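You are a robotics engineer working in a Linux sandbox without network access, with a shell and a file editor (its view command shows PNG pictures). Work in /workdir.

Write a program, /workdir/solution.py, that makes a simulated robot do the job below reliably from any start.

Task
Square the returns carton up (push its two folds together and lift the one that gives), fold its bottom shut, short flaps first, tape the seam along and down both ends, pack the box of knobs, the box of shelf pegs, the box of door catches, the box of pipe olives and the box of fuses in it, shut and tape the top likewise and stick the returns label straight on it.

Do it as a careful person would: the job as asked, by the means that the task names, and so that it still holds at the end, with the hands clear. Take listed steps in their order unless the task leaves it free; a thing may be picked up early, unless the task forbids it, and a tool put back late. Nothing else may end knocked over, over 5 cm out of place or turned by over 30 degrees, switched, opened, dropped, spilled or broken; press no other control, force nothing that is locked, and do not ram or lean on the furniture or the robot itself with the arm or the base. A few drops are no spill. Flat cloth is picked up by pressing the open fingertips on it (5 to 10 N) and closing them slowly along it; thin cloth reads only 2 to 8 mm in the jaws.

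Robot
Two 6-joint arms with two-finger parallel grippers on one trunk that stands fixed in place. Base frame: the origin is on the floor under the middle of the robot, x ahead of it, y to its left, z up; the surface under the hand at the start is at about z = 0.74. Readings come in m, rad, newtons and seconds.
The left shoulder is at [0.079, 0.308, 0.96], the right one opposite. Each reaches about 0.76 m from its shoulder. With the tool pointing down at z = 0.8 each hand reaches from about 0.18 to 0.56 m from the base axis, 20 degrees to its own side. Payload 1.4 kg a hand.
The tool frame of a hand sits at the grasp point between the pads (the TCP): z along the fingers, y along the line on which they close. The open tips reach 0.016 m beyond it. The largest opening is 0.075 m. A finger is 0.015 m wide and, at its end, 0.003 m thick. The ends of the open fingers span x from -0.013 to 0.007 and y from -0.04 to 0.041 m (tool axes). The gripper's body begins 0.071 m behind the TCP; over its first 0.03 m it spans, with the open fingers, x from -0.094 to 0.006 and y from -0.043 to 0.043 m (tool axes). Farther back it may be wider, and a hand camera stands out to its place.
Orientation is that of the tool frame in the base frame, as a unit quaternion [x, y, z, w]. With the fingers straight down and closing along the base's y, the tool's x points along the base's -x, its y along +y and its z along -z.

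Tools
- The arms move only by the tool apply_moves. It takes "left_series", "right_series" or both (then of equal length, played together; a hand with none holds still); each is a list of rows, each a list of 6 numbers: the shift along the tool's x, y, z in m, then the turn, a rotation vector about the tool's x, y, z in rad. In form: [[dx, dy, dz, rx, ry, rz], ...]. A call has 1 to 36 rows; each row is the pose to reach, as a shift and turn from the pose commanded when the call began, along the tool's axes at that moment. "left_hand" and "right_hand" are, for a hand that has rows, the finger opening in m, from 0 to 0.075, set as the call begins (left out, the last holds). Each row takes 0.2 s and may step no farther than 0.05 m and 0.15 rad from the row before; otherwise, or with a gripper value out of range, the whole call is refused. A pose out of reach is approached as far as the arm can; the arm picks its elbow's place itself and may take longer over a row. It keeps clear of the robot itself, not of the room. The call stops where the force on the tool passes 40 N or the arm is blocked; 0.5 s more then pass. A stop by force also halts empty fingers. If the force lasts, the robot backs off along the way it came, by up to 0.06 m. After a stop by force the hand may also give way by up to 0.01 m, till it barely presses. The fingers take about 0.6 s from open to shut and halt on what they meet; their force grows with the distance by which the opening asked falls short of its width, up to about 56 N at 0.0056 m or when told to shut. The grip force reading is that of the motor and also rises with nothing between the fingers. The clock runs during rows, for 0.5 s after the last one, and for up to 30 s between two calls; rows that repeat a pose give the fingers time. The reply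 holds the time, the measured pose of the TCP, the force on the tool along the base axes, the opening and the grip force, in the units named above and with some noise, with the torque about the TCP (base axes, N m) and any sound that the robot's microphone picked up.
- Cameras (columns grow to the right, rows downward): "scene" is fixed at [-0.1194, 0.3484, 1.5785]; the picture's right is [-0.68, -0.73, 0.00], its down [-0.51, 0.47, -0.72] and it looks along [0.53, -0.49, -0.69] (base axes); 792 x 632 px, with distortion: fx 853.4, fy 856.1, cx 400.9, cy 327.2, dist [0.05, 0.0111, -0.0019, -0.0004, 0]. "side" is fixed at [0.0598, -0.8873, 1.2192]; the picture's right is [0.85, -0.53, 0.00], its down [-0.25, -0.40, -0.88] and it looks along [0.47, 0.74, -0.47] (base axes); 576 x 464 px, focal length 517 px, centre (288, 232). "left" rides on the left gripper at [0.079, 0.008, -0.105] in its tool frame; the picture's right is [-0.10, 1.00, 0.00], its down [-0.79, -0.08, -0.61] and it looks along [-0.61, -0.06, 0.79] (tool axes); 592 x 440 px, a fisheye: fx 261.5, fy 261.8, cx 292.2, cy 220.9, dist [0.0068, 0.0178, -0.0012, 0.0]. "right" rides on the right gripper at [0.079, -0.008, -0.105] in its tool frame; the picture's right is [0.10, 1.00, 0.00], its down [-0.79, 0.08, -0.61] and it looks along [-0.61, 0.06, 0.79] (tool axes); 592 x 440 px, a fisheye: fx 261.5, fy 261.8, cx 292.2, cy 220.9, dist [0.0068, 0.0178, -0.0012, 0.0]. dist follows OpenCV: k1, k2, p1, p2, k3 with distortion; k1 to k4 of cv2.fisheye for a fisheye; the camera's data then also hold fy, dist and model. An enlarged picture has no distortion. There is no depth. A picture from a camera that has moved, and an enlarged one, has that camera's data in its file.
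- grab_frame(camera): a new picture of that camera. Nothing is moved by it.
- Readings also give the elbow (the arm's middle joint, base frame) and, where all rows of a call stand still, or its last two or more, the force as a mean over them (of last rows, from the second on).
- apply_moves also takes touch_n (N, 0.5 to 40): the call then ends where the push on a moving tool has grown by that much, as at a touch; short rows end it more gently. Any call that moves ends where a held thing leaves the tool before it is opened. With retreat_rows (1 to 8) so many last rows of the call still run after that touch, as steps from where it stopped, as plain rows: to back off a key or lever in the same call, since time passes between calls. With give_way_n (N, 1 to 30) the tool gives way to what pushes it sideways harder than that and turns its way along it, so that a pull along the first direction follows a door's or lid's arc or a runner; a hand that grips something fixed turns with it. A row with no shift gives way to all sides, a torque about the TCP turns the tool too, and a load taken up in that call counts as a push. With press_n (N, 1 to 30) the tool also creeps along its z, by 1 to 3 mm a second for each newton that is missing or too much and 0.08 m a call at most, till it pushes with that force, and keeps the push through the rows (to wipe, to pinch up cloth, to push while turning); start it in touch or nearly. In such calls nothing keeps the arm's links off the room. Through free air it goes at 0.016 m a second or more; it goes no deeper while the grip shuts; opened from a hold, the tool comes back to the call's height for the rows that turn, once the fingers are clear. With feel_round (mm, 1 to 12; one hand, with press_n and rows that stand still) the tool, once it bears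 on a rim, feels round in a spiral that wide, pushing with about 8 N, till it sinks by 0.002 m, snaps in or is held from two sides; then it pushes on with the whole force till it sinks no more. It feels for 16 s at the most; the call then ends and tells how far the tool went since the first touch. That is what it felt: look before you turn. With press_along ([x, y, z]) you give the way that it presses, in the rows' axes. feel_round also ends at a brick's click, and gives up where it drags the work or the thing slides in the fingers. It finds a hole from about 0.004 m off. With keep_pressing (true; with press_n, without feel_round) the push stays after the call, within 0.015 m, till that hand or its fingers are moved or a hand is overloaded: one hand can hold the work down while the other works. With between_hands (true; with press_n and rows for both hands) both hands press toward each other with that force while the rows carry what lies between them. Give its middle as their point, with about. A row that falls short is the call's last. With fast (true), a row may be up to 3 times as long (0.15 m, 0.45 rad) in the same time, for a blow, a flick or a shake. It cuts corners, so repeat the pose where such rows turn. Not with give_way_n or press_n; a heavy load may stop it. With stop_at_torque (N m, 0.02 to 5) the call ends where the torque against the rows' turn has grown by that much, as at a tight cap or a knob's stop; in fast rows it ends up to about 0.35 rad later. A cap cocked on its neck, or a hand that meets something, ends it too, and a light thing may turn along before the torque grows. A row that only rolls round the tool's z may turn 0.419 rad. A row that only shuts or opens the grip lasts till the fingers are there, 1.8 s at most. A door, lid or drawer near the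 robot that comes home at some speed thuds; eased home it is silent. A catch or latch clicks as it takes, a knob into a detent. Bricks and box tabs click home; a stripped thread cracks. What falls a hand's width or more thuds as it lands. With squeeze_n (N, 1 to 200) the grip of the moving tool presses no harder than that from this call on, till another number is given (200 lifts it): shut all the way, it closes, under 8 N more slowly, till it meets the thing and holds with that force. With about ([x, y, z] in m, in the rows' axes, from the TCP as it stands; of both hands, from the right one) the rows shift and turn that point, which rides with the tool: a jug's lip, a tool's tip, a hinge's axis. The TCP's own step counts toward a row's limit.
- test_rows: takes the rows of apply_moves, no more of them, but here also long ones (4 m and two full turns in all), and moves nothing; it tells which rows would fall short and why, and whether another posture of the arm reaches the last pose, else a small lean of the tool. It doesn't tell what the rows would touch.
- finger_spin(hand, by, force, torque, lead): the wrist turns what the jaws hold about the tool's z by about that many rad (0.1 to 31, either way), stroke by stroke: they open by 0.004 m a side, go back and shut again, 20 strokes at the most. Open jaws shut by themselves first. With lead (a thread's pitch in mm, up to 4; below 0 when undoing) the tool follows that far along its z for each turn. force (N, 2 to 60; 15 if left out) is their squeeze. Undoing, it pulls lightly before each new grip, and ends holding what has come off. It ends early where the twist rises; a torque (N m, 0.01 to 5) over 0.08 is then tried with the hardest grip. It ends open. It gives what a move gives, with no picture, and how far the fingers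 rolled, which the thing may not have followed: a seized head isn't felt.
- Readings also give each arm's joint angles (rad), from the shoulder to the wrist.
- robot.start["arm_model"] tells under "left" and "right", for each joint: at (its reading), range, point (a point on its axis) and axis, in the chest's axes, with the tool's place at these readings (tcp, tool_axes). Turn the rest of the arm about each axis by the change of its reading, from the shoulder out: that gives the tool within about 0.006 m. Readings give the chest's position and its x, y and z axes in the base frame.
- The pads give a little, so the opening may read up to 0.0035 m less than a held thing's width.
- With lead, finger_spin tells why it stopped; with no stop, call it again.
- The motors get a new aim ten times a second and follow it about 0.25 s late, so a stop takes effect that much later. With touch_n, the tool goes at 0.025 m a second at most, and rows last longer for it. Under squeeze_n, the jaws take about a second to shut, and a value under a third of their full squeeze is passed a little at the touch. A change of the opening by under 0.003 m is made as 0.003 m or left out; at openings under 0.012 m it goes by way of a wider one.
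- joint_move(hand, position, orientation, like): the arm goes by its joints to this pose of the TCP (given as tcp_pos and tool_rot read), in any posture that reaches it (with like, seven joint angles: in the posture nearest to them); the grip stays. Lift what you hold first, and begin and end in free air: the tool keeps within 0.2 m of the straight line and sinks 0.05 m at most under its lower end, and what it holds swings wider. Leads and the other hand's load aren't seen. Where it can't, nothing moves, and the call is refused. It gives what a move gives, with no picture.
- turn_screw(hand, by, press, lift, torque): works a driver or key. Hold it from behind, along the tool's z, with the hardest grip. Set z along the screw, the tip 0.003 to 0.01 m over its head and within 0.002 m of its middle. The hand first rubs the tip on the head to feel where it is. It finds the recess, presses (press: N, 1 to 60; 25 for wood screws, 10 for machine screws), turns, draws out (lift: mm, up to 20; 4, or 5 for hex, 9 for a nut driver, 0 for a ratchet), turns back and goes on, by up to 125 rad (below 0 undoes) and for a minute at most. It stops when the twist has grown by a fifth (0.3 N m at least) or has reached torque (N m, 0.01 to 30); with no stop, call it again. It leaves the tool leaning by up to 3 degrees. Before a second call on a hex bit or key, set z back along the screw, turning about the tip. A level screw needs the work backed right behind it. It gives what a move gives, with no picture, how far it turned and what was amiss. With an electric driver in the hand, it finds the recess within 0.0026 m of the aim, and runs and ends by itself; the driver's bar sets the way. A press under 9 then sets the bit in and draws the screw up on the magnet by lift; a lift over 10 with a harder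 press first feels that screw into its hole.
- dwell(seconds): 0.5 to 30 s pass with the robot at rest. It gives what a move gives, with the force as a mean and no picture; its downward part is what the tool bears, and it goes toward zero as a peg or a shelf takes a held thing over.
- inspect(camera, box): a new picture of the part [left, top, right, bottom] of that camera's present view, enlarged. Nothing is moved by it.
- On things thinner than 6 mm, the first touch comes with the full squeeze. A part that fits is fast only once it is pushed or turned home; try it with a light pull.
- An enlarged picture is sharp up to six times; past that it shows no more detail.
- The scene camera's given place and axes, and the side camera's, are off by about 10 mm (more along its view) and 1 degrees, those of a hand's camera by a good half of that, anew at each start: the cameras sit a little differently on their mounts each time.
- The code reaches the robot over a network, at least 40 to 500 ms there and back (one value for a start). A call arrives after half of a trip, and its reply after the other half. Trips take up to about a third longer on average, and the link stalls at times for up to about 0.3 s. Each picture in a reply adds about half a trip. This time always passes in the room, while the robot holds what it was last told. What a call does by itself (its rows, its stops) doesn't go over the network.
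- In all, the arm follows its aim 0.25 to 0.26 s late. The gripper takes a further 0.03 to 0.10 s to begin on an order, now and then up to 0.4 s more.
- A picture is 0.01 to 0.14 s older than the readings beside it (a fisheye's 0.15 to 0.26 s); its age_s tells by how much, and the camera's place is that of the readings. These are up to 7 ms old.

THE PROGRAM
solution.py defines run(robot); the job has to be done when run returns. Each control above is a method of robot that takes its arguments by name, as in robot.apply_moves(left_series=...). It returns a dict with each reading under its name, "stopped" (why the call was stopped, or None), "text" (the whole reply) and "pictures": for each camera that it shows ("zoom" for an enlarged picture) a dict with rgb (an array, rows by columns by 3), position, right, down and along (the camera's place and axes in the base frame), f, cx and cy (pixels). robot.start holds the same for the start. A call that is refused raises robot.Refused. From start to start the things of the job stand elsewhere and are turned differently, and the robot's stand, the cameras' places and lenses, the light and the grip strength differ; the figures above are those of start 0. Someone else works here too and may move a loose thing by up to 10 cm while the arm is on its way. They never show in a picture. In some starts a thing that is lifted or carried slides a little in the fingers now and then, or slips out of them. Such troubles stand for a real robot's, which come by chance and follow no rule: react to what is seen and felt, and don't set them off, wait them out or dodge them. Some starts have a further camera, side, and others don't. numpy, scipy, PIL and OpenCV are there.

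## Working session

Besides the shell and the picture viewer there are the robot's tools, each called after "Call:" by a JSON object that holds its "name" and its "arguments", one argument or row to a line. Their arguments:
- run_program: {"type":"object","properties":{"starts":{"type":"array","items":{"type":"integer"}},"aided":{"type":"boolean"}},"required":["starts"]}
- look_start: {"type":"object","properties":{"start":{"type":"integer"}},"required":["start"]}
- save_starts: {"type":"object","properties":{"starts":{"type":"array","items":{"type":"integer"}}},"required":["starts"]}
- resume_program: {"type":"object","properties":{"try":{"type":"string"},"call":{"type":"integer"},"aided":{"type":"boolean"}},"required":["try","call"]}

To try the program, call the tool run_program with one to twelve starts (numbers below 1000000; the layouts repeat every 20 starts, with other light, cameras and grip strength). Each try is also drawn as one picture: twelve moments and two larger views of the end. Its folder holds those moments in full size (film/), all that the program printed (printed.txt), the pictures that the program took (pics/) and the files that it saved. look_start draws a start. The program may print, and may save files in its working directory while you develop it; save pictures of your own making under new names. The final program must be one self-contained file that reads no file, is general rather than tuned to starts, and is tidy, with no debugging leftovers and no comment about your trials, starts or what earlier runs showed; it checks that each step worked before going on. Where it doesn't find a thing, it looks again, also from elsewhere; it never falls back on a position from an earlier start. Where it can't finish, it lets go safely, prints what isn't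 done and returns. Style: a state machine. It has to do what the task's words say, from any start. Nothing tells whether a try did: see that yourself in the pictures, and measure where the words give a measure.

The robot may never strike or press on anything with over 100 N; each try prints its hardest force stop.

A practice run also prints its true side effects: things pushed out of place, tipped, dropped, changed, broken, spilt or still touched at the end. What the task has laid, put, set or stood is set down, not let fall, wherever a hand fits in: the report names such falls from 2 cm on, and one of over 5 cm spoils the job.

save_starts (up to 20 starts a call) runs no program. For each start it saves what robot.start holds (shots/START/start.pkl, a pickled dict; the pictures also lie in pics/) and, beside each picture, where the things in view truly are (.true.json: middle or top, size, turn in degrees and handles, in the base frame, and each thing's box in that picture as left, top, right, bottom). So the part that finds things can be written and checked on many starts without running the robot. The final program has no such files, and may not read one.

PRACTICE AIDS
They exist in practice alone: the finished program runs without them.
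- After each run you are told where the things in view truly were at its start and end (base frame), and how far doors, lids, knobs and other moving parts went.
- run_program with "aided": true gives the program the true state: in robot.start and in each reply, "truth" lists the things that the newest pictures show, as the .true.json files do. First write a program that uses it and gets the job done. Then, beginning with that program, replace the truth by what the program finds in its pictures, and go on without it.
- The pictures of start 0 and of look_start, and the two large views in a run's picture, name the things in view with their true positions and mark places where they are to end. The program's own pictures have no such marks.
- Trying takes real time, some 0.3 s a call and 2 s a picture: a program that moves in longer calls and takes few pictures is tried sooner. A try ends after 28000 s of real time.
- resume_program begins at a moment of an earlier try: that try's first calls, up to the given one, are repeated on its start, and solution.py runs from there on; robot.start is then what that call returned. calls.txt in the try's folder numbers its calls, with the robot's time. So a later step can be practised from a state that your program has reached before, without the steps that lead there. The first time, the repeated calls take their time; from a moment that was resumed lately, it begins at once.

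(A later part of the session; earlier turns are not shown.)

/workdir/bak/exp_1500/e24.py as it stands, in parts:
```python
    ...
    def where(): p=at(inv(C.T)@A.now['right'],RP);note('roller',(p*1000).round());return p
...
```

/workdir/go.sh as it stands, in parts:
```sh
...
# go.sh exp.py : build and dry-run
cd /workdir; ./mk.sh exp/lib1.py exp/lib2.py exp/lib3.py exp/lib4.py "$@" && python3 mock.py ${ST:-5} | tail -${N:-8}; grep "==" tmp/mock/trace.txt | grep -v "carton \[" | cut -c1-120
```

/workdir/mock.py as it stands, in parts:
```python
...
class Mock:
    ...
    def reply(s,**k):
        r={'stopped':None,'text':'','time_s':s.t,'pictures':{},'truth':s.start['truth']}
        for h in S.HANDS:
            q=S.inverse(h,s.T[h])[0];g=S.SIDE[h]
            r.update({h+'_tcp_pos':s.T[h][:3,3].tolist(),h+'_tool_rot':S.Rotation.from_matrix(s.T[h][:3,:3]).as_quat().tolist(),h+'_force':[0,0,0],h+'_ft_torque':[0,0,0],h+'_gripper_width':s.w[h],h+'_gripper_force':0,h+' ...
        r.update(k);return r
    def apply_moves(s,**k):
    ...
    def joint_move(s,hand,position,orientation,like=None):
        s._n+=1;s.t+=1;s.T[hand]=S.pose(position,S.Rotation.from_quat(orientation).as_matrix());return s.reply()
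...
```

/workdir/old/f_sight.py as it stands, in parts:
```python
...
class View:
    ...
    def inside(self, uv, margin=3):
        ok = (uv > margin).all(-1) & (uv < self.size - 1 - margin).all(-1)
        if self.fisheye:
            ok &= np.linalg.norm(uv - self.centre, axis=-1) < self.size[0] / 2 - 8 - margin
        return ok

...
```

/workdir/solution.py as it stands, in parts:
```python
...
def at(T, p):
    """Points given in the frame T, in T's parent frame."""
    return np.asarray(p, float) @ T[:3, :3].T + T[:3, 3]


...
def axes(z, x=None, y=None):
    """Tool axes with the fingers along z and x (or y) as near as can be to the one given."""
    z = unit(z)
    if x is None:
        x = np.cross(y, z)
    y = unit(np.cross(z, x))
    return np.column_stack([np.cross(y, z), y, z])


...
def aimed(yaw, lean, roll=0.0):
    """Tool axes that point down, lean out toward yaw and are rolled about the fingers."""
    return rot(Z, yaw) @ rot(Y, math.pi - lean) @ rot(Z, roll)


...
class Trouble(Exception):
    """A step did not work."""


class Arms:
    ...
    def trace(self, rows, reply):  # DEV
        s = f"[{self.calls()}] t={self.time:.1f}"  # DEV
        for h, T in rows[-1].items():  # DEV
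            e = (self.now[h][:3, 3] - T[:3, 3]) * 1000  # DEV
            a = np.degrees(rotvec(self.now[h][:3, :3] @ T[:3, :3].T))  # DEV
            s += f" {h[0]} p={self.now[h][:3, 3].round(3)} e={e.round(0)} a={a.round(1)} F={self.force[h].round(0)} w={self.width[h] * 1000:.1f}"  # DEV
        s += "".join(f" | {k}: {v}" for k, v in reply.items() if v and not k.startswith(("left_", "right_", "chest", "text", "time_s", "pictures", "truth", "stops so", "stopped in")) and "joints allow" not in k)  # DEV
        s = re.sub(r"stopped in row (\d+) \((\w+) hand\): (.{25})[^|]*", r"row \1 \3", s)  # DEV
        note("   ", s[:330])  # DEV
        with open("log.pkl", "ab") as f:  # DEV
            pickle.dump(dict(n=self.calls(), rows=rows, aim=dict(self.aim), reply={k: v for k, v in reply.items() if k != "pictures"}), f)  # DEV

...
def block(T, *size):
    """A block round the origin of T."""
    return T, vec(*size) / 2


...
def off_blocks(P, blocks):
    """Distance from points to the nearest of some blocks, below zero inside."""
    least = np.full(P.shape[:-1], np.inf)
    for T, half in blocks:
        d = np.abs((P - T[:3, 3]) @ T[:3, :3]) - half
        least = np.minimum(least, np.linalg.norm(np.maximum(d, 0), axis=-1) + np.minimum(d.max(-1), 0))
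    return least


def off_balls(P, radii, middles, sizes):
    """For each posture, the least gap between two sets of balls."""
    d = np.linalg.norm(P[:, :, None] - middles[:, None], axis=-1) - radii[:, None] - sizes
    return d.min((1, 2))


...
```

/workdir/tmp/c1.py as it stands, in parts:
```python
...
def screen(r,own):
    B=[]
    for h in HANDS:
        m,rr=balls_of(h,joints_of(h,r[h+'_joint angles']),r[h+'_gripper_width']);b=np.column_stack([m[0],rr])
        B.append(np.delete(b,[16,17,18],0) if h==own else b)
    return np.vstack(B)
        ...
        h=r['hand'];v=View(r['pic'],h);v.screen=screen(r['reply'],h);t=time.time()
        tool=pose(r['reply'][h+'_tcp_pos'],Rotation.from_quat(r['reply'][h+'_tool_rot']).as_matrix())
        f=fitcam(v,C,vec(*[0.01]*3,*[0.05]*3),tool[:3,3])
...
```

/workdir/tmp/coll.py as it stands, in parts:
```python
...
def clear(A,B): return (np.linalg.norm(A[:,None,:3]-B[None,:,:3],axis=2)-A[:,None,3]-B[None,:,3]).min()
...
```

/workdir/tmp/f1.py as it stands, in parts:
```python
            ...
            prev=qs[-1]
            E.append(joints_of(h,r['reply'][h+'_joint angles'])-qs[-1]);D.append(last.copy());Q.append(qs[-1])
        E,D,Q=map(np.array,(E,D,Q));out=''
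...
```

View /workdir/tmp/a.png

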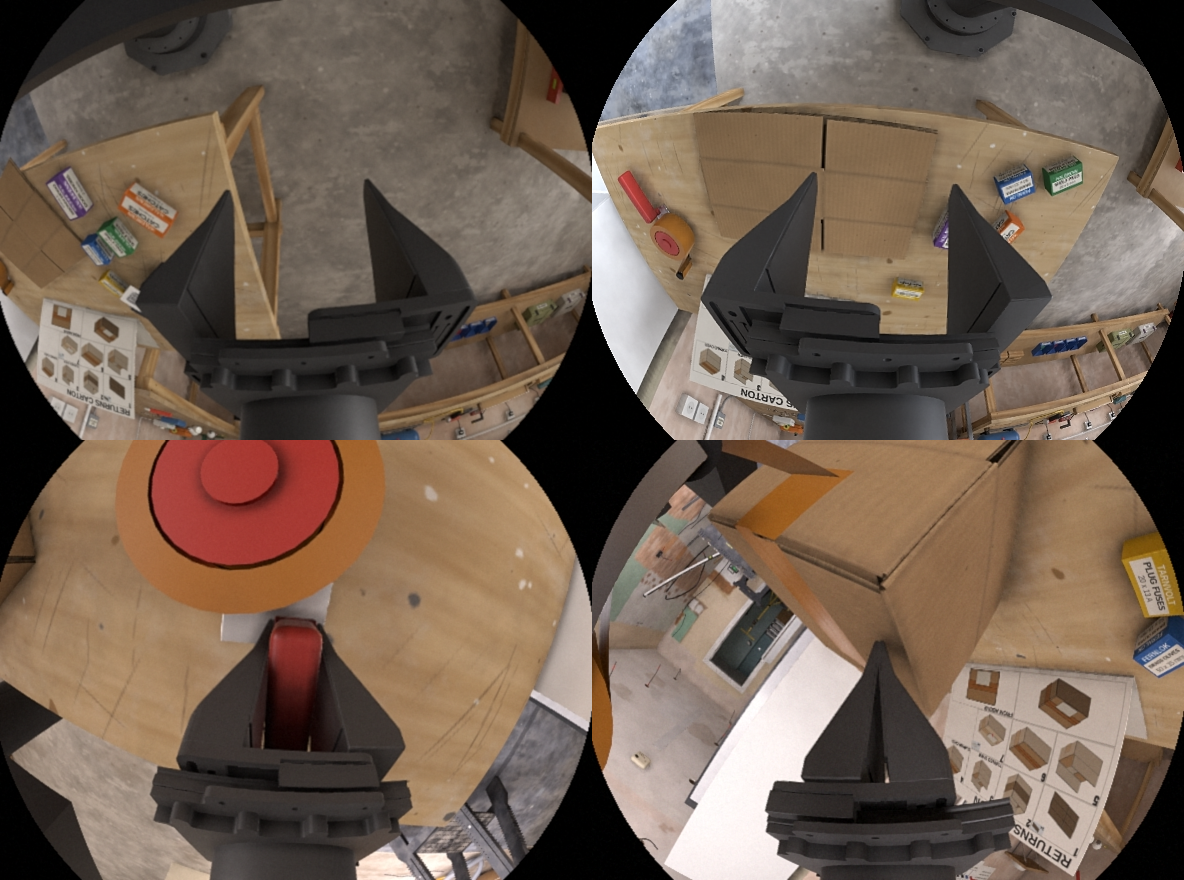

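```bash
cd /workdir && mkdir -p old && mv src/* old/ && mv exp old/exp && mkdir -p exp && cat > src/a_geom.py <<'E'
"""Makes up the returns carton, packs it, tapes it shut and labels it.

The job is a state machine (class Job, at the end). Each state looks, acts and checks its result.
"""
import enum
import math
import pickle, re, os, glob, time  # DEV

import cv2
import numpy as np
from scipy import ndimage
from scipy.spatial.transform import Rotation


class Trouble(Exception):
    """A step did not work."""


def note(*a):  # DEV
    with open("trace.txt", "a") as f:  # DEV
        print(*a, file=f)  # DEV


# ----------------------------------------------------------------------------
# Geometry. A pose is a 4x4 matrix in the base frame. Most functions also take arrays of their arguments.
# ----------------------------------------------------------------------------
X, Y, Z = np.eye(3)
NOWHERE = np.zeros(3)
rad = np.radians
deg = np.degrees


def vec(*a):
    return np.stack(np.broadcast_arrays(*a), -1).astype(float)


def times(s, v):
    """Vectors v scaled by numbers s."""
    return np.asarray(s, float)[..., None] * v


def norm(v):
    return np.linalg.norm(v, axis=-1)


def unit(v):
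    return times(1 / (norm(v) + 1e-12), v)


def dot(a, b):
    return np.sum(np.multiply(a, b), -1)


def wrap(a, period=2 * math.pi):
    return (a + period / 2) % period - period / 2


def heading(yaw):
    return vec(np.cos(yaw), np.sin(yaw), 0)


def yaw_of(v):
    return np.arctan2(v[..., 1], v[..., 0])


def choices(*options):
    """Every combination of some lists of numbers, as one column for each list."""
    return [column.reshape(-1, 1) for column in np.meshgrid(*options, indexing="ij")]


def rot(axis, angle=1.0):
    """The rotation matrix of the rotation vector axis * angle."""
    v = times(angle, np.asarray(axis, float))
    return Rotation.from_rotvec(v.reshape(-1, 3)).as_matrix().reshape(*v.shape, 3)


def rotvec(R):
    return Rotation.from_matrix(R.reshape(-1, 3, 3)).as_rotvec().reshape(R.shape[:-1])


def columns(*vectors):
    return np.stack(np.broadcast_arrays(*vectors), -1)


def pose(p=NOWHERE, R=np.eye(3)):
    p = np.asarray(p, float)
    T = np.zeros(np.broadcast_shapes(p.shape[:-1], R.shape[:-2]) + (4, 4))
    T[..., :3, :3], T[..., :3, 3], T[..., 3, 3] = R, p, 1
    return T


def origin(T):
    return T[..., :3, 3]


def axis(T, i):
    return T[..., :3, i]


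def along(T, v):
    """Directions given in the frame T, in T's parent frame."""
    return (T[..., :3, :3] @ np.asarray(v, float)[..., None])[..., 0]


def at(T, p):
    """Points given in the frame T, in T's parent frame."""
    return along(T, p) + origin(T)


def inv(T):
    R = np.swapaxes(T[..., :3, :3], -1, -2)
    return pose(-along(R, origin(T)), R)


def lying(x, y, z, yaw):
    return pose(vec(x, y, z), rot(Z, yaw))


def shifted(T, d):
    return pose(origin(T) + d, T[..., :3, :3])


def raised(T, height):
    return shifted(T, times(height, Z))


def backed(T, by):
    """A tool drawn back along its fingers."""
    return shifted(T, -times(by, axis(T, 2)))


def nudged(T, by):
    """A pose shifted by three numbers and turned about its origin by three more, all along the base's axes."""
    return pose(origin(T) + by[:3], rot(by[3:6]) @ T[..., :3, :3])


def between(A, B, s):
    turn = rotvec((inv(A) @ B)[..., :3, :3])
    return pose(origin(A) + times(s, origin(B) - origin(A)), A[..., :3, :3] @ rot(turn, s))


def gap(A, B):
    """Distance and angle between poses."""
    c = (np.sum(A[..., :3, :3] * B[..., :3, :3], (-1, -2)) - 1) / 2
    return norm(origin(A) - origin(B)), np.arccos(np.clip(c, -1, 1))


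def chained(*poses):
    """Poses and rows of poses, as one row. With columns of choices, one row for each choice."""
    poses = [T if T.ndim > 2 else T[None] for T in poses]
    lead = np.broadcast_shapes(*(T.shape[:-3] for T in poses))
    return np.concatenate([np.broadcast_to(T, lead + T.shape[-3:]) for T in poses], -3)


def axes(z, x=None, y=None):
    """Tool axes with the fingers along z and x (or y) as near as can be to the one given."""
    z = unit(z)
    y = unit(np.cross(z, np.cross(y, z) if x is None else x))
    return columns(np.cross(y, z), y, z)


def aimed(yaw, lean, roll=0.0):
    """Tool axes that point down, lean out toward yaw and are rolled about the fingers."""
    return rot(Z, yaw) @ rot(Y, math.pi - lean) @ rot(Z, roll)


# ----------------------------------------------------------------------------
# The arms' kinematics. Joints: yaw, shoulder, elbow, wrist pitch, wrist yaw, roll,
# counted alike for both arms.
# ----------------------------------------------------------------------------
HANDS = ("left", "right")
OTHER = {"left": "right", "right": "left"}
SHOULDER = {"left": vec(0.06, 0.3, 0.96), "right": vec(0.06, -0.3, 0.96)}
SHOULDER_OUT, UPPER_ARM, FOREARM, FOREARM_BEND, WRIST_LINK = 0.02, 0.264, 0.2522, 0.2401, 0.074
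WRIST_TO_TCP = vec(0.044, 0, 0.1663)
JOINT_LOW = vec(-2.58, -1.535, 0.34, -1.535, -1.42, -2.059)
JOINT_HIGH = vec(2.58, 2.059, 3.054, 1.535, 1.42, 2.059)
STIFFNESS = vec(80, 80, 80, 10, 10, 10)
FRICTION_LAG = vec(4, 10, 10, 7, 7, 5) / 1000
OPEN = 0.075
TIP = vec(0, 0, 0.016)
HAND_CAMERA = pose((0.079, 0, -0.105), axes(vec(-0.61, 0, 0.79), x=Y))

HAND_BALLS = np.array([(-0.044, 0, -0.166, 0.036), (-0.044, 0, -0.128, 0.034), (-0.044, 0, -0.092, 0.036),
                       (0.085, 0, -0.115, 0.022), (0.05, 0, -0.11, 0.011), (0.02, 0, -0.105, 0.011)]
                      + [(x, y, -0.083, 0.02) for x in (-0.076, -0.012) for y in (-0.026, 0.026)])
FINGER_BALLS = np.repeat([(-0.052, 0.01, -0.056, 0.018), (-0.032, 0.008, -0.036, 0.014), (-0.01, 0.01, -0.052, 0.016),
                          (-0.008, 0.007, -0.026, 0.012), (-0.006, 0.004, -0.006, 0.009), (-0.003, 0.002, 0.009, 0.007)],
                         2, axis=0)
UPPER, FORE, BODY, CAMERA, FINGERS, TIPS = (slice(*s) for s in ((0, 6), (6, 11), (13, 23), (16, 19), (23, 35), (29, 35)))
NO_BALLS = np.zeros((0, 4))


class Linkage:
    """Where an arm truly is for its joints' readings. Its errors are those of its stand (a shift and a tilt),
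    of its six readings, and of its camera's mount (a shift and a turn along the tool's axes)."""

    def __init__(self, hand, errors=np.zeros(17)):
        self.base = pose(SHOULDER[hand] + errors[:3], rot((*errors[3:5], 0)))
        self.offset, self.mount = errors[5:11], errors[11:]

    def chain(self, Q):
        """A point on each joint's axis, the axes, and the tool's pose."""
        q = np.moveaxis(Q + self.offset, -1, 0)
        B = self.base[:3, :3]
        out, across, up = heading(q[0]) @ B.T, heading(q[0] + math.pi / 2) @ B.T, B[:, 2]

        def link(angle):
            return times(np.sin(angle), out) + times(np.cos(angle), up)

        pitch = q[1] + q[2] + q[3]
        shoulder = origin(self.base) + SHOULDER_OUT * out
        elbow = shoulder + UPPER_ARM * link(q[1])
        wrist = elbow + FOREARM * link(q[1] + q[2] - FOREARM_BEND)
        ahead, under = link(pitch), link(pitch + math.pi / 2)
        centre = wrist + WRIST_LINK * ahead
        z = times(np.cos(q[4]), ahead) - times(np.sin(q[4]), across)
        side = np.cross(z, under)
        x = times(np.cos(q[5]), under) + times(np.sin(q[5]), side)
        R = columns(x, np.cross(z, x), z)
        points = np.stack(np.broadcast_arrays(origin(self.base), shoulder, elbow, wrist, centre, centre), -2)
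        turns = np.stack(np.broadcast_arrays(up, across, across, across, under, z), -2)
        return points, turns, pose(centre + R @ WRIST_TO_TCP, R)

    def forward(self, Q):
        return self.chain(Q)[2]

    def torques(self, Q, wrench):
        """The joints' torques for a force and a torque at the TCP."""
        points, turns, T = self.chain(Q)
        force, torque = wrench[..., None, :3], wrench[..., None, 3:]
        return dot(turns, torque + np.cross(origin(T)[..., None, :] - points, force))

    def inverse(self, T):
        """Elbow-up readings for a tool pose, and how far (rad) they stay from their limits."""
        T = inv(self.base) @ T
        cx, cy, cz = np.moveaxis(at(T, -WRIST_TO_TCP), -1, 0)
        yaw = np.arctan2(cy, cx)
        out = times(np.cos(yaw), T[..., 0, :3]) + times(np.sin(yaw), T[..., 1, :3])
        across = times(np.cos(yaw), T[..., 1, :3]) - times(np.sin(yaw), T[..., 0, :3])
        pitch = (np.arctan2(out[..., 2], T[..., 2, 2]) + 0.5) % (2 * math.pi) - 0.5
        r = np.hypot(cx, cy) - SHOULDER_OUT - WRIST_LINK * np.sin(pitch)
        h = cz - WRIST_LINK * np.cos(pitch)
        cos_bend = (r * r + h * h - UPPER_ARM ** 2 - FOREARM ** 2) / (2 * UPPER_ARM * FOREARM)
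        bend = np.arccos(np.clip(cos_bend, -1, 1))
        upper = np.arctan2(r, h) - np.arctan2(FOREARM * np.sin(bend), UPPER_ARM + FOREARM * np.cos(bend))
        Q = vec(yaw, upper, bend + FOREARM_BEND, pitch - upper - bend - FOREARM_BEND,
                np.arcsin(np.clip(-across[..., 2], -1, 1)), np.arctan2(across[..., 0], across[..., 1])) - self.offset
        spare = np.minimum(Q - JOINT_LOW, JOINT_HIGH - Q)
        spare[..., 2] = np.minimum(spare[..., 2], 4 * (0.995 - cos_bend))
        return Q, spare.min(-1)

    def camera(self, Q, mounted=HAND_CAMERA):
        return self.forward(Q) @ nudged(mounted, self.mount)

    def balls(self, Q, width, held=NO_BALLS):
        """Middles and radii of the balls that stand for the arm and for what it holds."""
        points, turns, T = self.chain(Q)
        shoulder, elbow, wrist, centre = np.moveaxis(points[..., 1:5, :], -2, 0)
        under = turns[..., 4, :]
        fingers = FINGER_BALLS + (0, width / 2, 0, 0)
        fingers[1::2, 1] *= -1
        tool = np.vstack([HAND_BALLS, fingers, held])
        arm = [shoulder + (elbow - shoulder) * s for s in np.linspace(0, 1, 6)]
        arm += [elbow + (wrist - elbow) * s for s in np.linspace(0.2, 1, 5)]
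        arm += [centre - 0.062 * under, (wrist + centre) / 2 - 0.03 * under]
        middles = [np.stack(arm, -2), origin(T)[..., None, :] + tool[:, :3] @ np.swapaxes(T[..., :3, :3], -1, -2)]
        return np.concatenate(middles, -2), np.concatenate([[0.042] * 6, [0.038] * 5, [0.036] * 2, tool[:, 3]])


AS_READ = {hand: Linkage(hand) for hand in HANDS}


def tip_at(p, R):
    """The tool's pose with its fingertips at p."""
    return pose(p - R @ TIP, R)
E
cat > src/b_room.py <<'E'


# ----------------------------------------------------------------------------
# Keeping clear. The arms are chains of balls, the things in the room are blocks.
# ----------------------------------------------------------------------------
TABLE = 0.74


def block(T, *size):
    """A block round the origin of T."""
    return T, vec(*size) / 2


def corners(blocks):
    signs = np.hstack(choices(*[(-1, 1)] * 3))
    return np.concatenate([at(T, signs * half) for T, half in blocks])


FIXTURES = {"robot": [block(pose((0.03, 0, 0.6)), 0.265, 0.92, 0.6), block(pose((-0.05, 0, 1.2)), 0.1, 0.1, 1)],
            "table": [block(pose((0.7, 0, TABLE - 0.1)), 1.2, 3, 0.2)]}


def off_blocks(P, blocks):
    """Distance from points to the nearest of some blocks, below zero inside."""
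    flat = P.reshape(-1, 3).T
    least = np.full(flat.shape[1], 1.0)
    for T, half in blocks:
        d = np.abs(T[:3, :3].T @ (flat - T[:3, 3:])) - half[:, None]
        out = np.maximum(d, 0)
        least = np.minimum(least, np.sqrt((out * out).sum(0)) + np.minimum(d.max(0), 0))
    return least.reshape(P.shape[:-1])


def off_balls(P, radii, middles, sizes):
    """For each posture, the least gap between two sets of balls."""
    square = dot(P, P)[..., None] + dot(middles, middles)[..., None, :] - 2 * P @ np.swapaxes(middles, -1, -2)
    return (np.sqrt(np.maximum(square, 0)) - radii[:, None] - sizes).min((-1, -2))


def gaps_of(balls, solid, touched=(), gripped=(), other=None):
    """The least gap of an arm in each posture, to itself, to blocks and to other balls. The fingertips and
    what they hold may meet the blocks that are touched, the whole fingers those that are gripped."""
    P, radii = balls
    first = FORE.start - 3
    least = off_balls(P[..., BODY.start:, :], radii[BODY.start:], P[..., :4, :], radii[:4])
    for blocks, last in ((solid, None), (touched, TIPS.start), (gripped, FINGERS.start)):
        if len(blocks):
            least = np.minimum(least, (off_blocks(P[..., first:last, :], blocks) - radii[first:last]).min(-1))
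    if len(radii) > FINGERS.stop:
        held, arm = slice(FINGERS.stop, None), slice(FORE.stop)
        least = np.minimum(least, off_balls(P[..., held, :], radii[held], P[..., arm, :], radii[arm]))
    if other is not None:
        least = np.minimum(least, off_balls(P, radii, *other))
    return least


def joint_line(a, b, step=0.04):
    return np.linspace(a, b, 2 + int(np.abs(b - a).max() / step))


def joint_distance(a, b):
    return norm((a - b) * (1, 1, 0.8, 0.5, 0.4, 0.25))


def route(start, goal, gaps, margin):
    """Postures along a way through joint space that keeps the margin, but for near its two ends; or None."""
    ends = np.array([start, goal])
    at_ends = np.minimum(gaps(ends) - 0.002, margin)
    rng = np.random.default_rng(0)

    def free(a, b):
        Q = joint_line(a, b)
        need = np.minimum(margin, (at_ends + 0.06 * joint_distance(Q[:, None], ends)).min(1))
        return bool((gaps(Q) >= need).all())

    def branch(tree, i):
        return [] if i < 0 else branch(tree, tree[1][i]) + [tree[0][i]]

    def shortened(way):
        for _ in range(40):
            if len(way) < 3:
                break
            i, j = np.sort(rng.choice(len(way) - 1, 2, replace=False))
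            a, b = (way[k] + (way[k + 1] - way[k]) * rng.choice([0, rng.random(), 1]) for k in (i, j))
            if free(a, b):
                way = way[:i + 1] + [a, b] + way[j + 1:]
                way = [q for k, q in enumerate(way) if k == 0 or joint_distance(q, way[k - 1]) > 1e-9]
        return np.concatenate([[start]] + [joint_line(a, b)[1:] for a, b in zip(way, way[1:])])

    if free(start, goal):
        return joint_line(start, goal)
    trees = [([start], [-1]), ([goal], [-1])]
    for turn in range(900):
        grown, other = trees[turn % 2], trees[1 - turn % 2]
        wish = ends[rng.integers(2)] + rng.normal(size=6) * rng.choice([0.15, 0.4, 0.9])
        wish = np.clip(wish, JOINT_LOW + 0.08, JOINT_HIGH - 0.08)
        i = int(np.argmin(joint_distance(np.array(grown[0]), wish)))
        new = grown[0][i] + (wish - grown[0][i]) * min(1.0, 0.4 / joint_distance(wish, grown[0][i]))
        if not free(grown[0][i], new):
            continue
        grown[0].append(new)
        grown[1].append(i)
        j = int(np.argmin(joint_distance(np.array(other[0]), new)))
        if free(new, other[0][j]):
            way = branch(grown, len(grown[0]) - 1) + branch(other, j)[::-1]
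            return shortened(way if turn % 2 == 0 else way[::-1])
    return None
E
cat > src/c_motion.py <<'E'


# ----------------------------------------------------------------------------
# Moving the arms.
# ----------------------------------------------------------------------------
ROW_TIME, ROW_SHIFT, ROW_TURN, ROWS = 0.2, 0.049, 0.148, 36


class Slipped(Trouble):
    """A held thing has left the fingers."""


class Path:
    """Poses for a tool, and how it is to push in each: with a force at a point of the tool, and a twist."""

    def __init__(self, poses, force=NOWHERE, point=TIP, twist=NOWHERE):
        self.poses = np.reshape(poses, (-1, 4, 4))
        force = np.broadcast_to(force, (len(self.poses), 3))
        self.wrench = np.hstack([force, twist + np.cross(along(self.poses, point), force)])


class Arm:
    """One arm: where it is, where it is meant to be, and what it holds."""

    def __init__(self, hand, reply):
        self.hand = hand
        self.linkage = AS_READ[hand]
        self.read(reply)
        self.rest()
        self.let_go()

    def read(self, reply):
        R = Rotation.from_quat(reply[self.hand + "_tool_rot"]).as_matrix()
        self.reported = pose(reply[self.hand + "_tcp_pos"], R)
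        self.joints = AS_READ[self.hand].inverse(self.reported)[0]
        self.angles = reply[self.hand + "_joint angles"]
        self.width = reply[self.hand + "_gripper_width"]

    def rest(self):
        """Takes the present posture for the one that is commanded."""
        self.meant = self.sent = self.joints
        self.wrench, self.trend, self.trim = np.zeros((3, 6))

    def take(self, weight, middle, balls=NO_BALLS):
        self.weight, self.middle, self.held = weight, middle, balls

    def let_go(self):
        self.take(0.0, NOWHERE)

    @property
    def now(self):
        return self.linkage.forward(self.joints)

    @property
    def goal(self):
        return self.linkage.forward(self.meant)

    def balls(self, Q=None, width=None):
        return self.linkage.balls(self.joints if Q is None else Q, self.width if width is None else width, self.held)

    def bearing(self, poses, wrench):
        """The postures for some poses, and those to command so that the soft joints hold them under load."""
        Q = self.linkage.inverse(poses)[0]
        load = np.concatenate(np.broadcast_arrays(Z, np.cross(along(poses, self.middle), Z)), -1) * self.weight
        return Q, Q + self.linkage.torques(Q, wrench + load) / STIFFNESS

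    def commands(self, poses, wrench):
        """The postures to command for a row of poses, each joint led by as much as friction holds it back."""
        Q, loaded = self.bearing(poses, wrench)
        trends = []
        for step in np.diff(np.vstack([self.meant, Q]), axis=0):
            self.trend = np.clip(self.trend + step / 0.006, -1, 1)
            trends.append(self.trend)
        self.meant, self.wrench = Q[-1], wrench[-1]
        return np.clip(loaded + FRICTION_LAG * trends + self.trim, JOINT_LOW, JOINT_HIGH)


class Motion:
    """Plans free ways for the two arms, and turns poses in the base frame into rows."""

    def __init__(self, robot):
        self.robot = robot
        self.arms = {hand: Arm(hand, robot.start) for hand in HANDS}
        self.room = dict(FIXTURES)
        self.heard = []

    def read(self, reply):
        for arm in self.arms.values():
            arm.read(reply)
        self.heard += [sound.strip() for sound in str(reply.get("heard") or "").split(",") if sound]
        self.reply = reply  # DEV
        return reply

    def blocks(self, but=()):
        return [b for name, blocks in self.room.items() if name not in but for b in blocks]

    def rate(self, hand, poses, width=0.0, but=(), solid=(), held=NO_BALLS, wrench=None, **exempt):
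        """How well an arm can take each row of poses: about its least gap, in m, or below zero."""
        arm = self.arms[hand]
        Q, spare = arm.linkage.inverse(poses)
        if wrench is not None:
            loaded = arm.bearing(poses, wrench)[1]
            spare = np.minimum(spare, 0.05 + np.minimum(loaded - JOINT_LOW, JOINT_HIGH - loaded).min(-1))
        spare = np.atleast_1d(spare.min(-1))
        score, reached = spare - 1, spare > 0.04
        if reached.any():
            balls = arm.linkage.balls(Q.reshape(-1, *Q.shape[-2:])[reached], width, held)
            gaps = gaps_of(balls, [*self.blocks(but), *solid], **exempt)
            score[reached] = np.minimum(gaps.min(-1), 0.08 * spare[reached])
        return score

    def move(self, paths, speed=0.1, turn=0.7, grip=None, hold=0, **options):
        """Takes each hand of paths through its poses, all in step, and sets the grips that are named."""
        paths = {hand: path if isinstance(path, Path) else Path(path) for hand, path in paths.items()}
        count = max([len(path.poses) for path in paths.values()] + [1])
        ways, lengths = {}, np.zeros(count)
        for hand in {*paths, *(grip or ())}:
            arm = self.arms[hand]
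            poses, wrench = arm.goal[None], arm.wrench[None]
            if hand in paths:
                poses, wrench = np.concatenate([poses, paths[hand].poses]), np.vstack([wrench, paths[hand].wrench])
            index = np.minimum(np.arange(count + 1), len(poses) - 1)
            ways[hand] = poses[index], wrench[index]
            told = arm.linkage.forward(arm.bearing(*ways[hand])[1])
            distance, angle = gap(told[:-1], told[1:])
            lengths = np.max([lengths, distance / (speed * ROW_TIME), angle / (turn * ROW_TIME)], 0)
        marks = np.concatenate([[0], np.cumsum(lengths + 1e-6)])
        stops = [0] + [marks[i + 1] for i in range(count) if i == count - 1 or lengths[i:i + 2].max() > 1]
        rows = np.concatenate([np.linspace(a, b, math.ceil(b - a) + 1)[1:] for a, b in zip(stops, stops[1:])])
        place = np.interp(np.pad(rows, (0, hold), "edge"), marks, np.arange(count + 1))
        i = np.minimum(place.astype(int), count - 1)
        s = place - i
        self.send({hand: self.arms[hand].commands(between(poses[i], poses[i + 1], s),
                                                  wrench[i] + times(s, wrench[i + 1] - wrench[i]))
                   for hand, (poses, wrench) in ways.items()}, grip, **options)

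    def send(self, postures, grip=None, **options):
        """Plays rows of postures, with more of them between those that lie too far apart."""
        postures = {hand: np.vstack([self.arms[hand].sent, Q]) for hand, Q in postures.items()}
        while True:
            poses = {hand: AS_READ[hand].forward(Q) for hand, Q in postures.items()}
            steps = [np.maximum(*np.divide(gap(T[:-1], T[1:]), [[ROW_SHIFT], [ROW_TURN]])) for T in poses.values()]
            long = np.flatnonzero(np.max(steps, 0) > 1)
            if not len(long):
                break
            postures = {hand: np.insert(Q, long + 1, (Q[long] + Q[long + 1]) / 2, 0) for hand, Q in postures.items()}
        call = {hand + "_hand": float(width) for hand, width in (grip or {}).items()}
        first = 0
        while first < len(steps[0]):
            rows = {hand: inv(T[first]) @ T[first + 1:first + 1 + ROWS] for hand, T in poses.items()}
            wide = np.max([gap(S, pose())[1] for S in rows.values()], 0) > 2.6
            n = int(np.argmax(wide)) if wide.any() else len(wide)
            for hand, S in rows.items():
                call[hand + "_series"] = np.hstack([origin(S), rotvec(S[:, :3, :3])])[:n].round(6).tolist()
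            reply = self.read(self.robot.apply_moves(**call, **options))
            first, call = first + n, {}
            for hand, Q in postures.items():
                self.arms[hand].sent = Q[first]
            self.trace(postures, first == len(steps[0]))  # DEV
            self.check(reply, postures)

    def check(self, reply, hands):
        """Raises Trouble if a call was cut short, with the commanded poses known again."""
        short = [key for key in reply if key.startswith(("left hand", "right hand"))]
        if not reply["stopped"] and not short:
            return
        for hand in hands:
            arm = self.arms[hand]
            arm.rest()
            if short or hand not in reply["stopped"]:
                self.anchor(arm)
        why = reply["stopped"] or short[0]
        raise (Slipped if "left the tool" in why else Trouble)(why.split(";")[0])

    def anchor(self, arm):
        """Commands an arm to stay where it is."""
        turn = Rotation.from_matrix(arm.reported[:3, :3]).as_quat()
        try:
            self.read(self.robot.joint_move(hand=arm.hand, position=origin(arm.reported).tolist(),
                                            orientation=turn.tolist(), like=arm.angles))
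        except self.robot.Refused:
            arm.rest()

    def grip(self, widths, hold=2, **options):
        self.move({}, grip=widths, hold=hold, **options)

    def settle(self, *hands, within=0.002):
        """Takes up what the joints' friction has left of the way to the poses that are meant."""
        for _ in range(2):
            postures = {}
            for arm in map(self.arms.get, hands):
                distance, angle = gap(arm.now, arm.goal)
                if max(distance, 0.1 * angle) > within:
                    left = np.clip(arm.meant - arm.joints, -0.06, 0.06)
                    trend = np.where(np.abs(left) > 0.002, np.sign(left), arm.trend)
                    arm.trim = arm.trim + np.where(trend * arm.trend > 0, left, 0)
                    arm.trend = trend
                    postures[arm.hand] = arm.commands(arm.goal[None], arm.wrench[None]).repeat(2, 0)
            if postures:
                self.send(postures)

    def way(self, hand, T, width, other, margin):
        """Postures along a free way to a pose, with the other arm in the posture given; or None."""
        arm, solid, partner = self.arms[hand], self.blocks(), self.arms[OTHER[hand]].balls(other)
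        goal = np.clip(arm.linkage.inverse(T)[0], JOINT_LOW, JOINT_HIGH)
        if gaps_of(arm.balls(goal, width), [], other=partner) < 0.002:
            return None
        return route(arm.meant, goal, lambda Q: gaps_of(arm.balls(Q, width), solid, other=partner), margin)

    def travel(self, goals, grip=None, margin=0.025, speed=0.23):
        """Goes to poses through free air, round whatever is in the way: both arms at once where they can."""
        grip = grip or {}
        widths = {hand: max(self.arms[hand].width, grip.get(hand, 0)) for hand in goals}
        orders = [list(goals), list(goals)[::-1]][:len(goals)]
        for order, margin in [(order, m) for m in (margin, margin / 2, margin / 5) for order in orders]:
            ways, other = {}, self.arms[OTHER[order[0]]].joints
            for hand in order:
                ways[hand] = self.way(hand, goals[hand], widths[hand], other, margin)
                if ways[hand] is None:
                    break
                other = ways[hand][-1]
            else:
                break
        else:
            raise Trouble("an arm finds no free way")
        turns = [{hand: Q} for hand, Q in ways.items()]
        if len(ways) == 2:
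            count = max(map(len, ways.values()))
            both = {hand: ndimage.zoom(Q, (count / len(Q), 1), order=1) for hand, Q in ways.items()}
            left, right = (self.arms[hand].balls(both[hand], widths[hand]) for hand in HANDS)
            if off_balls(*left, *right).min() > margin:
                turns = [both]
        for postures in turns:
            for hand in postures:
                self.arms[hand].trim = np.zeros(6)
            self.move({hand: self.arms[hand].linkage.forward(Q) for hand, Q in postures.items()}, speed, 0.68,
                      {hand: grip[hand] for hand in postures if hand in grip}, hold=1)

    def calls(self):  # DEV
        return getattr(self.robot, "_n", 1) - 1 + getattr(self, "base", 0)  # DEV

    def trace(self, hands, last):  # DEV
        reply = self.reply  # DEV
        s = f"[{self.calls()}] t={reply['time_s']:.1f}"  # DEV
        for h in sorted(hands):  # DEV
            arm = self.arms[h]  # DEV
            e = (origin(arm.now) - origin(arm.goal)) * 1000 * last  # DEV
            a = deg(gap(arm.now, arm.goal)[1]) * last  # DEV
            s += f" {h[0]} p={(origin(arm.now) * 1000).round().astype(int).tolist()} e={e.round().astype(int).tolist()} a={a:.0f} F={np.round(reply[h + '_force']).astype(int).tolist()} w={arm.width * 1000:.0f}".replace(", ", ",")  # DEV
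        s += "".join(f" | {k}: {v}" for k, v in reply.items() if v and not k.startswith(("left_", "right_", "chest", "text", "time_s", "pictures", "truth", "stops so", "stopped in")) and "joints allow" not in k)  # DEV
        note("   ", s[:300])  # DEV
E
```

```text
(no output)
```

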